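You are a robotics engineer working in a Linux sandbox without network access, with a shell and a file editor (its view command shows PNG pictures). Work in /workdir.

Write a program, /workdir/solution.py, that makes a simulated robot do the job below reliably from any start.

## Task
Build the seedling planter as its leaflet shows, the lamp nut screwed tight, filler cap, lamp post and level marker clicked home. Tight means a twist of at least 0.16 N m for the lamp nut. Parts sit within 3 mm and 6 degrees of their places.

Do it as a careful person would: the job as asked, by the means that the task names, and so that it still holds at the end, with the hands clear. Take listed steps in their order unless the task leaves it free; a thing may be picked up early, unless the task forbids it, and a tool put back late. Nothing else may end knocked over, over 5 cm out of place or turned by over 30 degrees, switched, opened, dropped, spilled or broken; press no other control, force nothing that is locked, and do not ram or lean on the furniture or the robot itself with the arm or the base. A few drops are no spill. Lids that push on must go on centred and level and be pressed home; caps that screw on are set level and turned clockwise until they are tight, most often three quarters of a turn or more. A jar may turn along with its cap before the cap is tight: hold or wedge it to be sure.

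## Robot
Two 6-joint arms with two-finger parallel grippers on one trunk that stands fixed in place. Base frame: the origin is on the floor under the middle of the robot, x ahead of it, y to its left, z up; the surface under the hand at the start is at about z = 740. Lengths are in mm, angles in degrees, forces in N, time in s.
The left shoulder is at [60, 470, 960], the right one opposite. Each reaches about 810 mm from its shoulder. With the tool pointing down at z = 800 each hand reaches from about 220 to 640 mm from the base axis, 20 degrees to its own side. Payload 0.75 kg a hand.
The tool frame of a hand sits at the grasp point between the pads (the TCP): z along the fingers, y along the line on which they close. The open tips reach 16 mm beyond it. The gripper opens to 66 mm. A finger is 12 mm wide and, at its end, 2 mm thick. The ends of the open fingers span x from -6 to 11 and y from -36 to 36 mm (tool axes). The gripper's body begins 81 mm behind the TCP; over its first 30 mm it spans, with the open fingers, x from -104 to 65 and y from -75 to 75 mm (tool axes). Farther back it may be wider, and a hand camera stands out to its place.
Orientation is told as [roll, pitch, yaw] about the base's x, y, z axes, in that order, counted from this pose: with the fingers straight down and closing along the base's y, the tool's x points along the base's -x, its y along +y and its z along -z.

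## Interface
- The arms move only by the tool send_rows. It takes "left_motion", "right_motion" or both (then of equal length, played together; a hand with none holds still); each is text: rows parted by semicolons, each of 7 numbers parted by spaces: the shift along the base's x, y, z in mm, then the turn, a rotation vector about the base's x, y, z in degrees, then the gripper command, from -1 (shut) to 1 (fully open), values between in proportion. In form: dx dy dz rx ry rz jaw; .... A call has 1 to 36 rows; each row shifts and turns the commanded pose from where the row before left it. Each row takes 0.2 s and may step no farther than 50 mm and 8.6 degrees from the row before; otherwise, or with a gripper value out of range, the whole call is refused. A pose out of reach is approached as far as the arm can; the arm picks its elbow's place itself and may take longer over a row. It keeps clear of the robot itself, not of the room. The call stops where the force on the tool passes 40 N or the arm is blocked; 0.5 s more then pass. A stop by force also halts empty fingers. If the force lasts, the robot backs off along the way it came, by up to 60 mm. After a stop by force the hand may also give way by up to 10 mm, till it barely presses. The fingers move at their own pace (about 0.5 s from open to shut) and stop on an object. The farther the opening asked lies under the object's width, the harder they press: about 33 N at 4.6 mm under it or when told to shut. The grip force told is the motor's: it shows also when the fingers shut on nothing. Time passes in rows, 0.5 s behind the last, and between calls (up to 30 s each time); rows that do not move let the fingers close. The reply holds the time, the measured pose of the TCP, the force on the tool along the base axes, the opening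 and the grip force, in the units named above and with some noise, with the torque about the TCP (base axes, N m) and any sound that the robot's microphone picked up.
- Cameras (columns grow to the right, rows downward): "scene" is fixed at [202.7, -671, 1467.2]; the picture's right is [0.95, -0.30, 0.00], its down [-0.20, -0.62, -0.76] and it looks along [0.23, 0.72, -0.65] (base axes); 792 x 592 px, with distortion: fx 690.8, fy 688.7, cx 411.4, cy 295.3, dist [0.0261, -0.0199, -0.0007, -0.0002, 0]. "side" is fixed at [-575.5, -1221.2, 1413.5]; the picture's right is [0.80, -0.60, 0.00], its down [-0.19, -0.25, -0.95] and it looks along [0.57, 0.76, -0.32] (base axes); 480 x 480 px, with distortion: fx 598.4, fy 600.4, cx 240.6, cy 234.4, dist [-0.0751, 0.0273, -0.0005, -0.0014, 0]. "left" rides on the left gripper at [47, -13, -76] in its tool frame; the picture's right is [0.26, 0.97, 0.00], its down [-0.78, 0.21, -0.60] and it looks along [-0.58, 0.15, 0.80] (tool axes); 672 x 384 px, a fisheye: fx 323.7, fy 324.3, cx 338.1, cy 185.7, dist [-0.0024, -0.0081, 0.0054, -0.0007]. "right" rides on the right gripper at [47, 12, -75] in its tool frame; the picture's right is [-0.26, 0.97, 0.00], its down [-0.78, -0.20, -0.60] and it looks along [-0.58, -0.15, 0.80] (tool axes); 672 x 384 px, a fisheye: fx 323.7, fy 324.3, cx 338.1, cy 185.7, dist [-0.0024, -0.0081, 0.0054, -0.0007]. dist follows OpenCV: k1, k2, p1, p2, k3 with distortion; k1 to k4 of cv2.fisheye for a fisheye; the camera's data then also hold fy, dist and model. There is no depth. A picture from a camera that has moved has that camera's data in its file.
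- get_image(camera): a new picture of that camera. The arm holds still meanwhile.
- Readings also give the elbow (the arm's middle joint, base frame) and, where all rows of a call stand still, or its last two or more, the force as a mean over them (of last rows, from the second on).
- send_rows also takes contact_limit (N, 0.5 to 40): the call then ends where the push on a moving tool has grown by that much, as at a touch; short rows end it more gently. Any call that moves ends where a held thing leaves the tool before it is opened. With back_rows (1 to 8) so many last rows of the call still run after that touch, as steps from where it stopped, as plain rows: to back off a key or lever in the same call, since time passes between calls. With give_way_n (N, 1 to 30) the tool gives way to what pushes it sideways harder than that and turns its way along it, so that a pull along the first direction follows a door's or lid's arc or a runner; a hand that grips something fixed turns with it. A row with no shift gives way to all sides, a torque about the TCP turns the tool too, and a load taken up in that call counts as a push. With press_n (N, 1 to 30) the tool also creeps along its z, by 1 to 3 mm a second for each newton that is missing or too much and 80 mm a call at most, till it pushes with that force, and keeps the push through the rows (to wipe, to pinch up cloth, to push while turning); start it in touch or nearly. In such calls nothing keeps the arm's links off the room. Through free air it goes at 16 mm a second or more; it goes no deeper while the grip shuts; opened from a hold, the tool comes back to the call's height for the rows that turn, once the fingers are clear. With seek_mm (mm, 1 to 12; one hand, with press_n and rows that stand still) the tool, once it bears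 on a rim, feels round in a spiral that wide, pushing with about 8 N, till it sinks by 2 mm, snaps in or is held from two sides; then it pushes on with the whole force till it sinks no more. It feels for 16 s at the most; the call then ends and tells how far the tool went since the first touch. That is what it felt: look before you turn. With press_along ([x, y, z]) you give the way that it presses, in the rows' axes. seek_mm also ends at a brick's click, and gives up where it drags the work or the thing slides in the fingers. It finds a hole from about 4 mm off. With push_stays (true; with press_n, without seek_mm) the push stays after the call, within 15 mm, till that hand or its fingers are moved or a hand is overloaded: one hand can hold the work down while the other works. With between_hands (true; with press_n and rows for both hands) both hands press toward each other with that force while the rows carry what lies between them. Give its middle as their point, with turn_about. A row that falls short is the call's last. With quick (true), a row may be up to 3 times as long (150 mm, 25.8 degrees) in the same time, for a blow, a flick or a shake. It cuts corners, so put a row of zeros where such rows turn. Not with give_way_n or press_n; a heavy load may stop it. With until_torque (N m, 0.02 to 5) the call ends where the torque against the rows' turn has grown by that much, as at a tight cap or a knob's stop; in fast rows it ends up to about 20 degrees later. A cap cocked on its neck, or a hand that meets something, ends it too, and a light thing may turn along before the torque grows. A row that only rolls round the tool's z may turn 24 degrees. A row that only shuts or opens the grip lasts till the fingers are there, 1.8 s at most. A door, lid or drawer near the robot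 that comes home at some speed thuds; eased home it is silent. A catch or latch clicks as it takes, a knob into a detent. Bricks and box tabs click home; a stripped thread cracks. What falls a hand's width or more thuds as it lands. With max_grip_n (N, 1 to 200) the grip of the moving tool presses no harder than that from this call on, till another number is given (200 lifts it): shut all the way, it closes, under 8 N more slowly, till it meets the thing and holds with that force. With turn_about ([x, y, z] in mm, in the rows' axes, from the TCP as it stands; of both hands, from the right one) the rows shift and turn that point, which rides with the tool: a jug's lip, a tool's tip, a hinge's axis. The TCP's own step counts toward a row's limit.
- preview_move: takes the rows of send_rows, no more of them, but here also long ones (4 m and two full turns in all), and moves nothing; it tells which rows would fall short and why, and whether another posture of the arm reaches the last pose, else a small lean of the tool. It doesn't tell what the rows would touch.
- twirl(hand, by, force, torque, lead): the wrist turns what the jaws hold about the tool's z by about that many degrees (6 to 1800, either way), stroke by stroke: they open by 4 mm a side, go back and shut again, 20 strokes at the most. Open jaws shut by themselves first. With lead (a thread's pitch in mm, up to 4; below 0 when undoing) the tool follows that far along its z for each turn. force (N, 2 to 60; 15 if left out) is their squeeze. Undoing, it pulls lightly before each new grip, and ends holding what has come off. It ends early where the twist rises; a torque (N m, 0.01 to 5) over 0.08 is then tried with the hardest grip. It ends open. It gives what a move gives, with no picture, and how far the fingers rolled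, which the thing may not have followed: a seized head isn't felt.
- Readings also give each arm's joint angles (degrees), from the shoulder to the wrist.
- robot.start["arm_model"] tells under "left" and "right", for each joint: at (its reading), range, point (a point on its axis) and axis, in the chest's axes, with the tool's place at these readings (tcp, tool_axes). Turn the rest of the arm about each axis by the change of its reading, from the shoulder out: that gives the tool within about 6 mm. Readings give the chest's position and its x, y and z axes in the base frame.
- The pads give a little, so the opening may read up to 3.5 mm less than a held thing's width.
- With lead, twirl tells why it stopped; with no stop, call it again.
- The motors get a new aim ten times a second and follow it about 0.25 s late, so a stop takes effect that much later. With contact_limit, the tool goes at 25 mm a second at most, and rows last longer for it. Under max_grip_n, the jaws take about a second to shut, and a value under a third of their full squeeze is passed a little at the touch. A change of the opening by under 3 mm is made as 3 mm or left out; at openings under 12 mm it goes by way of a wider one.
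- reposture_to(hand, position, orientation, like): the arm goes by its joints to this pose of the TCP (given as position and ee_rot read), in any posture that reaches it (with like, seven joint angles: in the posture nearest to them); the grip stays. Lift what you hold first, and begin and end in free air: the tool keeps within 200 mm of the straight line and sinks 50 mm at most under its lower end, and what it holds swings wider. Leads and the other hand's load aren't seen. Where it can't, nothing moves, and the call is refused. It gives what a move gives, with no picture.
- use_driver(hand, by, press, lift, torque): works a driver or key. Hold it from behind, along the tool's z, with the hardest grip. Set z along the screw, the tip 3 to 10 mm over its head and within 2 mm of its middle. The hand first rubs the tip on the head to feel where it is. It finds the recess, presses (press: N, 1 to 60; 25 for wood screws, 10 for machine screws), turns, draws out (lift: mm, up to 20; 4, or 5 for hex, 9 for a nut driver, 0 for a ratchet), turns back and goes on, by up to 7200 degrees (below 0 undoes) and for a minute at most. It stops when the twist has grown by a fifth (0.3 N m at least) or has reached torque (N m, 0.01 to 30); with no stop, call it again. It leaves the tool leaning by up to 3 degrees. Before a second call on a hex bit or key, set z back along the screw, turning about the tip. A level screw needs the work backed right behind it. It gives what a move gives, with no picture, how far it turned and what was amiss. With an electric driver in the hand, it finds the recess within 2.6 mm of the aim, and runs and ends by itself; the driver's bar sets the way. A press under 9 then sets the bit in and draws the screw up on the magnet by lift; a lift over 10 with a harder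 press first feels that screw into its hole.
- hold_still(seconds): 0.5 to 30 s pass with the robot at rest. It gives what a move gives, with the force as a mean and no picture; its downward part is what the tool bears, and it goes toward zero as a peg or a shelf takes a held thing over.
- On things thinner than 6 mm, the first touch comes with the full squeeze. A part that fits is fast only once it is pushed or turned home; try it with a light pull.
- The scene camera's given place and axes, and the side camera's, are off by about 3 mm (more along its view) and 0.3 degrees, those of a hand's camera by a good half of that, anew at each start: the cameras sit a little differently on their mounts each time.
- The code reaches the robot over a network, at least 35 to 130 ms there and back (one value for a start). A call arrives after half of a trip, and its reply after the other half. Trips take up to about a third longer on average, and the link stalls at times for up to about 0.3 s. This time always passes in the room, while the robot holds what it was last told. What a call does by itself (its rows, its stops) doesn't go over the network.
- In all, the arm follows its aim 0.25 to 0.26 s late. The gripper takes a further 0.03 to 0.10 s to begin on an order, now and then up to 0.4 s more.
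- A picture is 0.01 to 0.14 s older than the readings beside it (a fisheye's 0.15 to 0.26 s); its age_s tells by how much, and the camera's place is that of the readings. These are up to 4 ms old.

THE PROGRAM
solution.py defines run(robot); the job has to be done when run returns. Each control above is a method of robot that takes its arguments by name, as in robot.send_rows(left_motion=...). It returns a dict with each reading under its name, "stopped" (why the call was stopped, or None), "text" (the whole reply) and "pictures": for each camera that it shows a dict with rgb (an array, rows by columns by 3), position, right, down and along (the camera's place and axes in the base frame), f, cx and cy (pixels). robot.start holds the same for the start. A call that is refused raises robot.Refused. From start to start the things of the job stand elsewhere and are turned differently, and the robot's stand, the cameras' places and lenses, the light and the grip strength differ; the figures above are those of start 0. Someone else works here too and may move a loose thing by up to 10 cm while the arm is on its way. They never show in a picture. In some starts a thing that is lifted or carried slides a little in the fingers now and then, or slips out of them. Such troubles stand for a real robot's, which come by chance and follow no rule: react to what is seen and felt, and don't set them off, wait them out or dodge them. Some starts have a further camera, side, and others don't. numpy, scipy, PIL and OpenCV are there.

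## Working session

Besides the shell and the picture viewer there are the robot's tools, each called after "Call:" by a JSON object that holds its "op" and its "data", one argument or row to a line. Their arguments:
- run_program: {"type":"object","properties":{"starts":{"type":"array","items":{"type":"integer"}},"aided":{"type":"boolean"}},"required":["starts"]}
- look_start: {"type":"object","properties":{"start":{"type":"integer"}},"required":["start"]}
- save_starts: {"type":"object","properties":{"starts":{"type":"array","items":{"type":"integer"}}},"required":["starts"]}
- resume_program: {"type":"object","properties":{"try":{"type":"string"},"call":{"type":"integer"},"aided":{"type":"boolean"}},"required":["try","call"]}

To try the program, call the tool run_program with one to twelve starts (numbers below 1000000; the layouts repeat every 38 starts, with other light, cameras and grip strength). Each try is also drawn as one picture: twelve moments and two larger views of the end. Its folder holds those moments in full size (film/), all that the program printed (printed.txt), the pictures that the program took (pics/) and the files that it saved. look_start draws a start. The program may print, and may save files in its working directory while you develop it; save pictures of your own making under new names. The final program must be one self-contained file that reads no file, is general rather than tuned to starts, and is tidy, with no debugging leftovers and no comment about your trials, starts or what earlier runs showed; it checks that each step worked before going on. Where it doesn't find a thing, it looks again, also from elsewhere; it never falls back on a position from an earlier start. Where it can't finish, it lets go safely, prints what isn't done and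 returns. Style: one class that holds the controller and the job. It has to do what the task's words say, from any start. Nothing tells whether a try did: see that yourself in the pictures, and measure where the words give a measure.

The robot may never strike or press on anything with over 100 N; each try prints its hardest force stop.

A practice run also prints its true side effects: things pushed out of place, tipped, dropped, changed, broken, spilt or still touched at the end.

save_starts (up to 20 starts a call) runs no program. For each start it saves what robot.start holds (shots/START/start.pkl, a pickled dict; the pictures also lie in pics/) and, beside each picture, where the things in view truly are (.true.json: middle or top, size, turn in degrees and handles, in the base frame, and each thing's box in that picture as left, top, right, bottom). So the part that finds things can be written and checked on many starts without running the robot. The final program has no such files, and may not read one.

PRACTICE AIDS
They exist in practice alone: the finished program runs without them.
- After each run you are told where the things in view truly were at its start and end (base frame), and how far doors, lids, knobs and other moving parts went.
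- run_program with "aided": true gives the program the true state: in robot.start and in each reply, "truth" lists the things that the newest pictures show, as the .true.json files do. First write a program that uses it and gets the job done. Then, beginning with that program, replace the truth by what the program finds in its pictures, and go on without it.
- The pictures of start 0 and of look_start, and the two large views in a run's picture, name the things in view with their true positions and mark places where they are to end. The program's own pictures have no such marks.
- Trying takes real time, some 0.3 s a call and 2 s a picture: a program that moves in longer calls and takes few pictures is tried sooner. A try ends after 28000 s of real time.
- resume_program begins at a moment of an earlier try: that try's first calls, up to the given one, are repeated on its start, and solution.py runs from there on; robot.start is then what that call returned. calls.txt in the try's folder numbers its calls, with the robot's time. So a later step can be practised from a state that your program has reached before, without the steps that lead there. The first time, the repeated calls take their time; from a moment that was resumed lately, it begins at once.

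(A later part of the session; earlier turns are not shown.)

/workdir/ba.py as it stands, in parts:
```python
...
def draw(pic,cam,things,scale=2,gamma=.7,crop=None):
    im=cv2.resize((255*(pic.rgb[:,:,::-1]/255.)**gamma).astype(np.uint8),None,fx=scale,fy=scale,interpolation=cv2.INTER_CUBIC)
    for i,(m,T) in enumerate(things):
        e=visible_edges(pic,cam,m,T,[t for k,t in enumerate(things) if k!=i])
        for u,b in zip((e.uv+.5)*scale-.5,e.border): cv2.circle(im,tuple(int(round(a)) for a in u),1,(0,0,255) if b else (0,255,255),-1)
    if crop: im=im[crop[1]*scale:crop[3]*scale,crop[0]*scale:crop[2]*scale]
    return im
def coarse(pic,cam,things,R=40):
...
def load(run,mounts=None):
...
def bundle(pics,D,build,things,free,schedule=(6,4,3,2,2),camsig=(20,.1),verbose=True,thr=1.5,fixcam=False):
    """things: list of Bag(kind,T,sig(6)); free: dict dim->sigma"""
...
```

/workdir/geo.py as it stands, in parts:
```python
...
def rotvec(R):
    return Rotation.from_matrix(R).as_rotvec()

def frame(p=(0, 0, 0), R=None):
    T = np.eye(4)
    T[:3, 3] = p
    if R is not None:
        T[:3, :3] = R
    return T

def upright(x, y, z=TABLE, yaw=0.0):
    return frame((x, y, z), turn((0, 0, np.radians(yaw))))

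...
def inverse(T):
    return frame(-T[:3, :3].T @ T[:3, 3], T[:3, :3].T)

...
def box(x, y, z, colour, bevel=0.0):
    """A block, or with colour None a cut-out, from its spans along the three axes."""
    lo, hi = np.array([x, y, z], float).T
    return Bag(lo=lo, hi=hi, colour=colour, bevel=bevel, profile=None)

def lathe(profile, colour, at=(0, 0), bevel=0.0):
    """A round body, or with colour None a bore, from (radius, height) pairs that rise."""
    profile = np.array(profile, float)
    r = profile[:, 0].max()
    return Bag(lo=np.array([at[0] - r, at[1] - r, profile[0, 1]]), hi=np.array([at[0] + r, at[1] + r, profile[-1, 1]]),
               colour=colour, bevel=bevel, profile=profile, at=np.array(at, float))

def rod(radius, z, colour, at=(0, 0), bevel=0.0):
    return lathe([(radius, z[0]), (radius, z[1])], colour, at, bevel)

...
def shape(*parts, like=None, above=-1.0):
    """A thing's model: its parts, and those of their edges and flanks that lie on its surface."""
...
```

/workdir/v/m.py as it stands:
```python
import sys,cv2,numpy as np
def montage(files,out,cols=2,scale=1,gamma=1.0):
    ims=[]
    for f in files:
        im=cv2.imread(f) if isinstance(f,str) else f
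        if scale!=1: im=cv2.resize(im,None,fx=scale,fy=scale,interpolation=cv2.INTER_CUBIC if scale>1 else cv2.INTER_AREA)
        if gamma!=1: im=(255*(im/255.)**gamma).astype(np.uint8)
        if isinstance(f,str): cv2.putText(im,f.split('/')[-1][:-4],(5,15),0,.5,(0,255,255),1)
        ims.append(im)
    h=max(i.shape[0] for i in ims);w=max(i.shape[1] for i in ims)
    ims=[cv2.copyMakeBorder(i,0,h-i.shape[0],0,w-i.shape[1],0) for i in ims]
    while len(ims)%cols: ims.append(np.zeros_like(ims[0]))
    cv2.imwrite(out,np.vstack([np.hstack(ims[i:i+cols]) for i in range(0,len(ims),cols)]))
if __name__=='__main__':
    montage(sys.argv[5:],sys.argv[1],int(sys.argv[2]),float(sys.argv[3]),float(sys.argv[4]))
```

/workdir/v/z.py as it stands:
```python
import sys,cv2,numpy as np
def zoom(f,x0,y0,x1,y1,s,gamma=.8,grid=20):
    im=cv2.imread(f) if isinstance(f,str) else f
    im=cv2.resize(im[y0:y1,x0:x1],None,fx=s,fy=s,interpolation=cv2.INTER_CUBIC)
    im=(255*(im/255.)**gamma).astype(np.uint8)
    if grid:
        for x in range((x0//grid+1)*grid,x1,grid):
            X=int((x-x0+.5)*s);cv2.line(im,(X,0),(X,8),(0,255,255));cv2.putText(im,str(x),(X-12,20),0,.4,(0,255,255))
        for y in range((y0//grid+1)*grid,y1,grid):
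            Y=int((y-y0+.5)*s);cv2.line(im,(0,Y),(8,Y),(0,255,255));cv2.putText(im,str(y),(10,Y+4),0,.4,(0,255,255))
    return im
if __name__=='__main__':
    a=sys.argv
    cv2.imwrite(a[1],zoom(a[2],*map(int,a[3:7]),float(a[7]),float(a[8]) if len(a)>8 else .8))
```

```bash
cd /workdir && cat > models.py <<'E'
from geo import *
D=dict(dz0=7,dz1=10.5,hx1=35,hx2=105,hy=-22,hr=17.4,sx=105,sy=30,sr=5.2,nx=-105,ny=30,nr=13.2,ni=10.2,nz=23,fx=26,fy0=13.8,fy1=25.8,fz=33.5,fb=1.5,dl=145,dw=59,
 pr0=13.5,pr1=17.5,pz1=32,pr2=20.2,pz2=41,pi=15,pb=.3,gr0=11.9,gr1=14.8,gz=49.5,
 tl=145,tw=59,tz=62,tb=2,til=141,tiw=55,tf=4,tib=1,kx=19,ky=97,kz=62,kh=9.5,khy=79,kb=.3,
 qx=-35,qy=30,qa=20,qb=16,qw=2.5,qz=10,ox=105,oy=30,oo=19,oi=16,oz=10,
 ux=17,uy=13,uz=26,ub=1.5,ur=6,uh=50,uo=0,lr=15,lz=16,ls=3.5,lh=85,lb=1,cr=17,cz=14,cb=1,mr=7,mz=14,mb=1,
 er=16,ez=14,eb=.5, wr0=23,wr1=22,wz1=33,wr2=14,wz=41,
 hc=15,hi=9.5,hz=24,ha=11,haz=20,haz0=0,hb0=80,hb1=120,hl=120,hbz=16,hbb=2,
 ob=24,obz=28,ow=9,opz=210,oc=13,oc0=180,oc1=186,osr=3,osz=226)
def build(D,like=None):
    d=Bag(**D);P={}
    P['deck']=[box((-d.dl,d.dl),(-d.dw,d.dw),(d.dz0,d.dz1),'white'),box((-d.fx,d.fx),(d.fy0,d.fy1),(d.dz1-1,d.fz),'white',d.fb),rod(d.nr,(d.dz1-1,d.nz),'white',(d.nx,d.ny)),rod(d.ni,(d.dz0,d.nz),None,(d.nx,d.ny)),
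       rod(d.sr,(d.dz0,d.dz1),None,(d.sx,d.sy))]+[rod(d.hr,(d.dz0,d.dz1),None,(x,d.hy)) for x in(-d.hx2,-d.hx1,d.hx1,d.hx2)]
    P['pot']=[lathe([(d.pr0,0),(d.pr1,d.pz1)],'black'),rod(d.pr2,(d.pz1,d.pz2),'black',bevel=d.pb),lathe([(12,3),(d.pi,d.pz2)],None)]
    P['plug']=[lathe([(d.gr0,0),(d.gr1,d.gz)],'brown')]
    P['trough']=[box((-d.tl,d.tl),(-d.tw,d.tw),(0,d.tz),'green',d.tb),box((-d.kx,d.kx),(d.tw-2,d.ky),(0,d.kz),'green',d.kb),box((-d.til,d.til),(-d.tiw,d.tiw),(d.tf,d.tz),None,d.tib),box((-d.kh,d.kh),(d.khy-d.kh,d.khy+d.kh),(20,d.kz),None),
       box((d.qx-d.qa,d.qx+d.qa),(d.qy-d.qb,d.qy+d.qb),(d.tf,d.qz),'black'),box((d.qx-d.qa+d.qw,d.qx+d.qa-d.qw),(d.qy-d.qb+d.qw,d.qy+d.qb-d.qw),(d.tf,d.qz),None),
       rod(d.oo,(d.tf,d.oz),'black',(d.ox,d.oy)),rod(d.oi,(d.tf,d.oz),None,(d.ox,d.oy))]
    P['pump']=[box((-d.ux,d.ux),(-d.uy,d.uy),(0,d.uz),'black',d.ub),rod(d.ur,(d.uz,d.uh),'blue',(d.uo,0))]
    P['float']=[rod(d.lr,(0,d.lz),'white',bevel=d.lb),rod(d.ls,(d.lz,d.lh),'white')]
    P['cap']=[rod(d.cr,(0,d.cz),'blue',bevel=d.cb)]
    P['marker']=[rod(d.mr,(0,d.mz),'red',bevel=d.mb)]
    P['nut']=[rod(d.er,(0,d.ez),'black',bevel=d.eb)]
    P['dome']=[lathe([(d.wr0,0),(d.wr1,d.wz1),(d.wr1*.75+d.wr2*.25,d.wz1*.4+d.wz*.6),(d.wr2,d.wz)],'clear')]
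    P['head']=[box((-d.hc,d.hc),(-d.hc,d.hc),(0,d.hz),'white'),box((-d.hi,d.hi),(-d.hi,d.hi),(0,d.hz),None),box((-d.ha,d.ha),(-d.hb0-3,-d.hc+1),(d.haz0,d.haz),'white'),box((-d.hl,d.hl),(-d.hb1,-d.hb0),(0,d.hbz),'white',d.hbb)]
    P['post']=[box((-d.ob,d.ob),(-d.ob,d.ob),(0,d.obz),'wood'),box((-d.ow,d.ow),(-d.ow,d.ow),(5,d.opz),'steel'),box((-d.oc,d.oc),(-d.oc,d.oc),(d.oc0,d.oc1),'black'),rod(d.osr,(d.opz-1,d.osz),'steel')]
    return {k:shape(*p,like=like[k] if like else None,above={'deck':9}.get(k,-1)) for k,p in P.items()}
E
cat > v/c1.py <<'E'
import sys;sys.path.insert(0,'/workdir')
from ba import *
from models import *
from scipy.optimize import least_squares
X=np.load('v/mounts.npy')
log,pics=load('runs/006_start1',{'left':X[2],'right':X[3]})
pics=pics[:36]
A={h:kin.Arm(log[0]['r']['arm_model'][h]) for h in('left','right')}
for p in pics: p.q=A[p.h].ik(np.array(p.r[p.h+'_position']),kin.eul(p.r[p.h+'_ee_rot']),np.array(p.r[p.h+'_joint angles'])[kin.J])[0]
def pred(p,th):
    P,R=A[p.h].fk(p.q+th[:6]);return frame(P+th[6:9],R)@p.mount
FL=[.3,.3,1e-4,1e-6,1e-6,.005];RD=[.3,.3,1e-4,1e-6,1e-6,1e-6]
things=[Bag(kind='trough',T=upright(574,36,740,-99)@frame((0,-19,0)),sig=FL),Bag(kind='deck',T=upright(548,278,740,5),sig=FL),Bag(kind='pump',T=upright(397,163,740,-114),sig=FL),Bag(kind='float',T=upright(413,79),sig=RD)]+[Bag(kind='pot',T=upright(*p),sig=RD) for p in[(342,301),(489,405),(596,399),(777,364)]]+[Bag(kind='plug',T=upright(*p),sig=RD) for p in[(372,385),(528,489),(607,509),(694,472)]]+[Bag(kind='dome',T=upright(*p),sig=RD) for p in[(338,-269),(416,-371),(567,-377),(752,-351)]]
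M=build(D)
sel=[p for i,p in enumerate(pics) if i<17 or i in(17,19,21,22,23,30)]
for p in sel: p.cam=coarse(p,pred(p,np.zeros(9)),[(M[t.kind],t.T) for t in things[:12]])
bundle(sel,D,build,things[:12],{},(5,3,3))
TH={}
for h in A:
    ps=[p for p in sel if p.h==h]
    def res(th):
        o=[]
        for p in ps:
            E=inverse(p.cam)@pred(p,th);o.append(np.r_[E[:3,3],rotvec(E[:3,:3])*200])
        return np.r_[np.concatenate(o),th/np.r_[[3]*6,[5]*3]]
    r=least_squares(res,np.zeros(9),loss='cauchy');TH[h]=r.x;print(h,r.x);print(np.c_[r.fun[:-9].reshape(-1,6),[p.n for p in ps]])
for p in pics: p.cam=pred(p,TH[p.h])
pickle.dump((things,TH),open('v/c1.pkl','wb'))
from m import montage
montage([draw(pics[i],pics[i].cam,[(M[t.kind],t.T) for t in things],1) for i in(0,1,3,5,8,12,14,16,17,21,27,30)],'v/a.png',3)
E
time python v/c1.py
```

```text
{'trough': 0.92, 'deck': 0.37, 'pot': 0.44, 'plug': 0.37, 'pump': 0.9, 'float': 1.02}

left [ 0.   -0.99  1.03 -0.16  2.36 -0.56 12.31 -1.96 -3.16]
[[  0.54  -2.04   9.08  -0.28   3.49   2.01 318.  ]
 [  7.71  -7.29   2.74  -5.32  -1.21   1.76 264.  ]
 [  8.98   3.5   -5.31   1.27  -1.89  -2.81 148.  ]
 [ 12.79  -1.76  -0.76  -3.26  -6.89  -0.67 136.  ]
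 [ -0.19  -1.93   1.72  -0.86   0.76   1.39 614.  ]
 [  1.    -0.42  -0.57  -0.99  -0.76  -0.43 408.  ]
 [ -0.07   0.25  -0.88   0.63  -0.08   0.45 317.  ]
 [ -0.37   0.04   0.11   0.72  -0.12   0.34 724.  ]
 [ -0.31   0.67  -0.16  -0.01   0.57  -1.   448.  ]
 [ -1.03   2.62   4.72   1.44   1.92  -0.98 173.  ]
 [ -1.52   1.87  -0.61   0.79  -0.11  -0.17 285.  ]
 [  2.9   -5.38  -0.56  -4.57  -2.36  -1.92 121.  ]
 [ -0.41  -1.56   0.18   0.44  -0.43  -0.02 589.  ]
 [ -0.36  -0.14   0.19   0.57  -1.    -0.05 726.  ]]
right [-0.23  0.77 -1.9  -0.43  3.12 -1.95  0.55  2.05 -0.32]
[[  3.85   0.67  -2.93  -0.44  -2.33   0.06 320.  ]
 [  3.19  -0.31  -0.06  -1.34  -1.57  -0.11 424.  ]
 [  0.17   0.87   0.11   0.01  -0.15   1.83 394.  ]
 [  9.29  -5.46  -3.95  -4.11  -5.77  -0.58 169.  ]
 [ -1.59   7.9    1.61   2.07   2.02  -0.71 189.  ]
 [ 10.17  -3.59 -14.11  -0.23 -12.29  -3.91  41.  ]
 [ -0.69  -0.51   4.53  -2.19   1.52   1.06 642.  ]
 [  0.31  -0.77   4.4   -3.52   0.15   0.1  814.  ]
 [ -1.93  22.32  -1.5    9.67   3.61   3.1  242.  ]]
real	0m7.706s
user	0m7.606s
sys	0m0.515s
```

View /workdir/v/a.png

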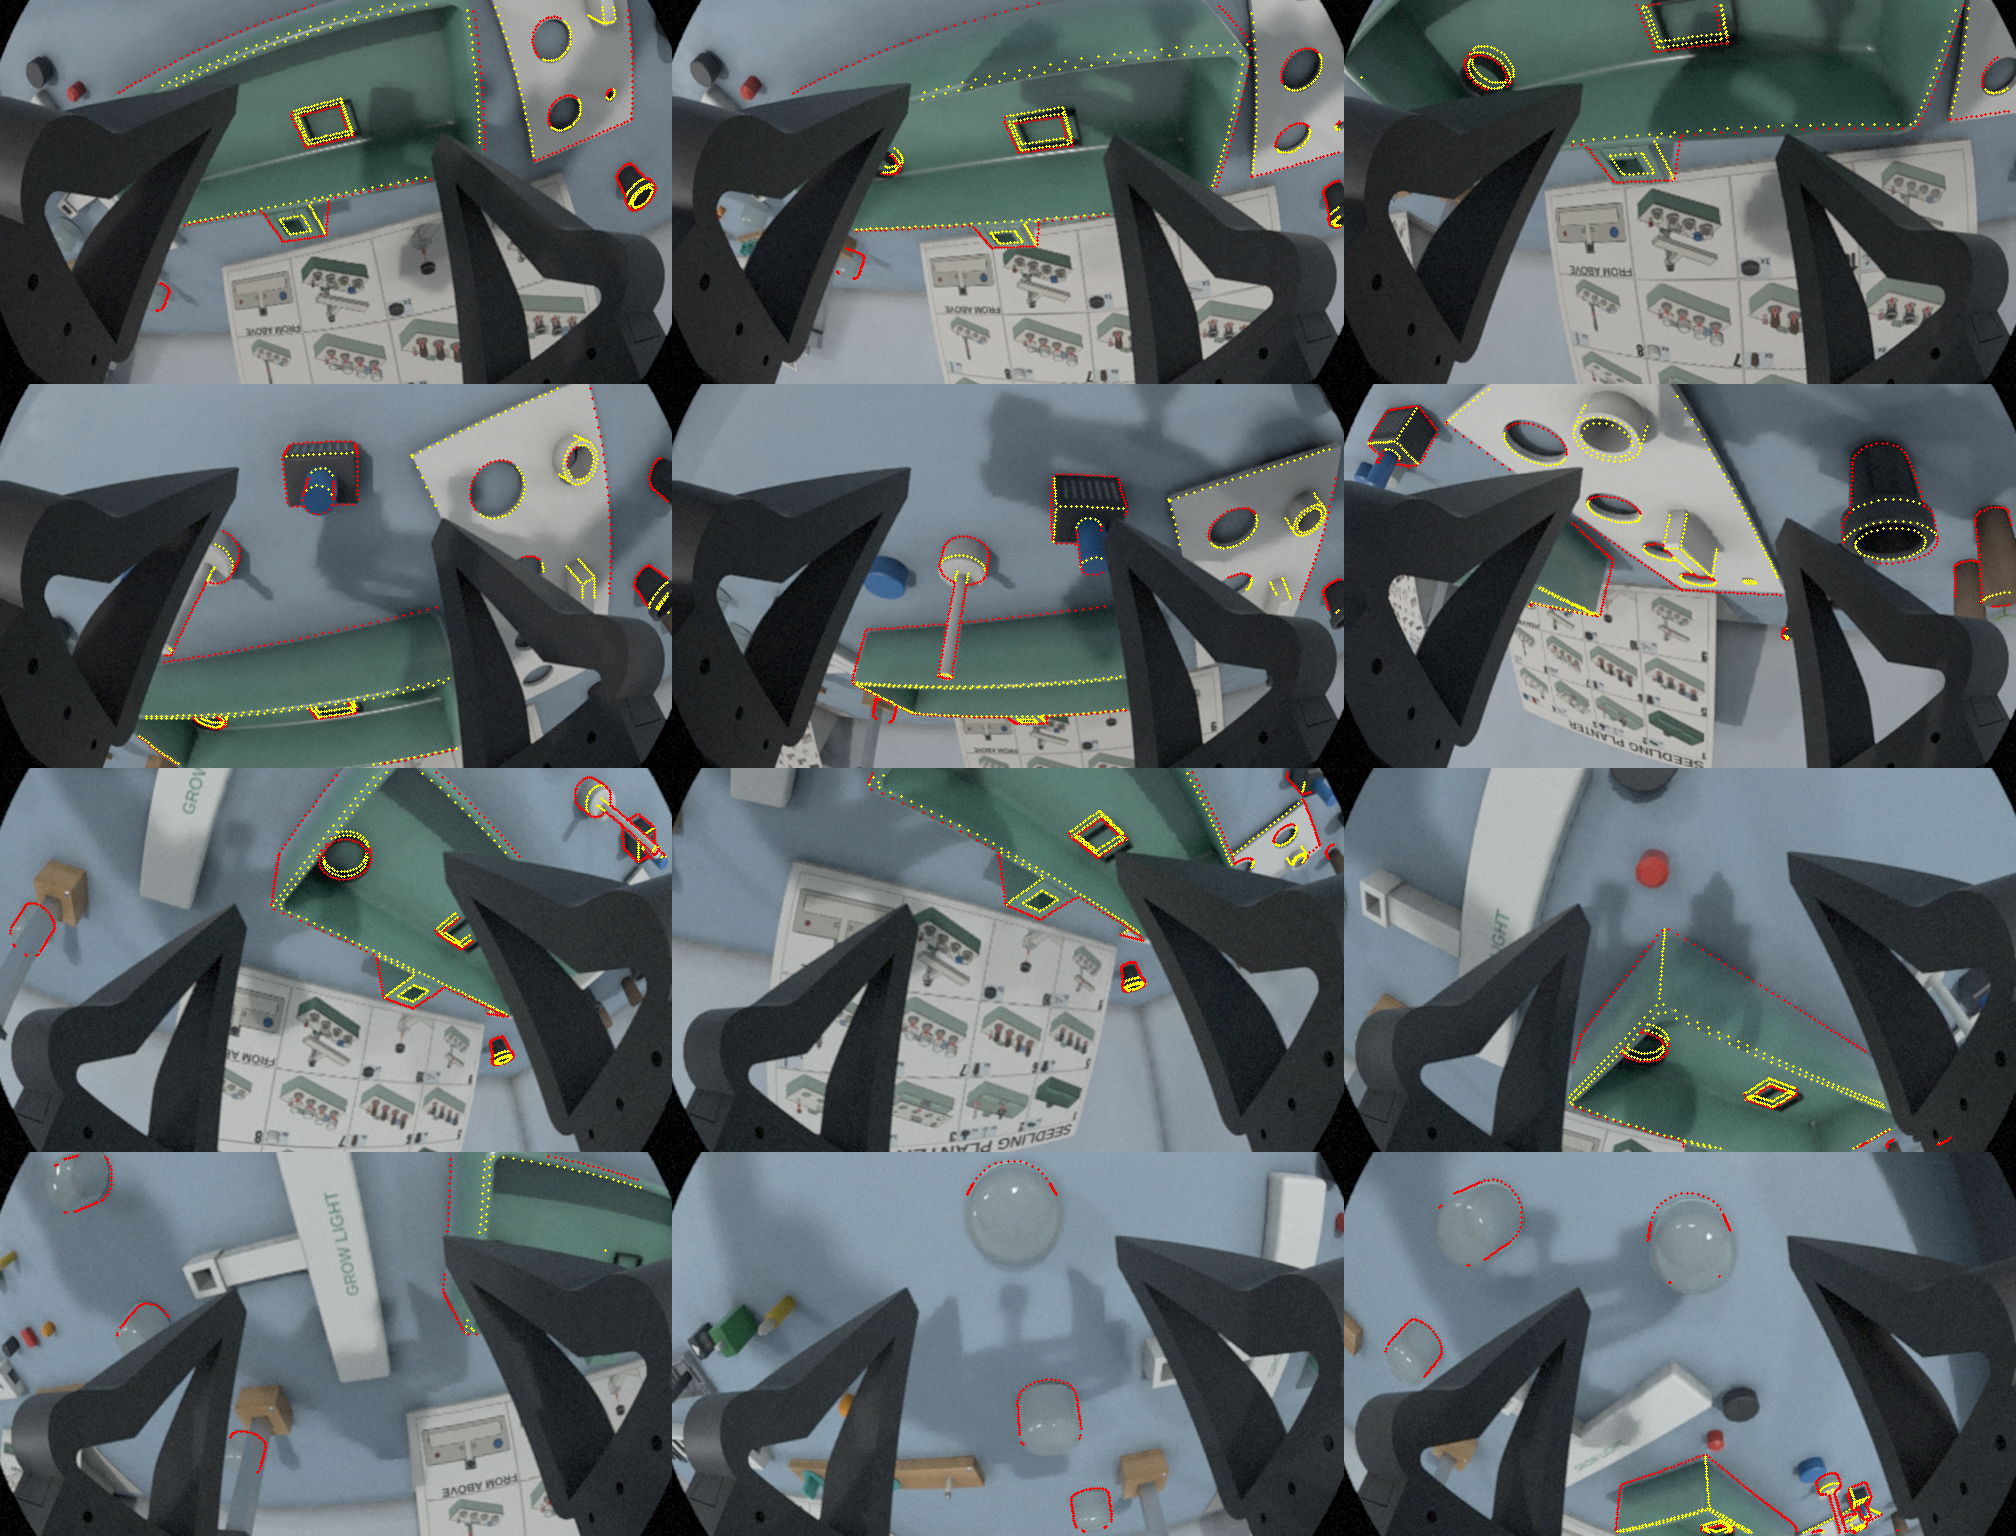

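```bash
cd /workdir && cat > v/t.py <<'E'
import sys;sys.path.insert(0,'v')
from z import zoom;from m import montage
P='runs/006_start1/pics/'
ims=[zoom(P+'082_right.png',290,140,490,384,4,.6),zoom(P+'003_left.png',330,0,530,200,4,.6),zoom(P+'065_right.png',220,150,440,384,4,.6),zoom(P+'070_right.png',400,170,640,350,3,.6)]
montage(ims,'v/a.png',2)
E
python v/t.py
```

```text
(no output)
```

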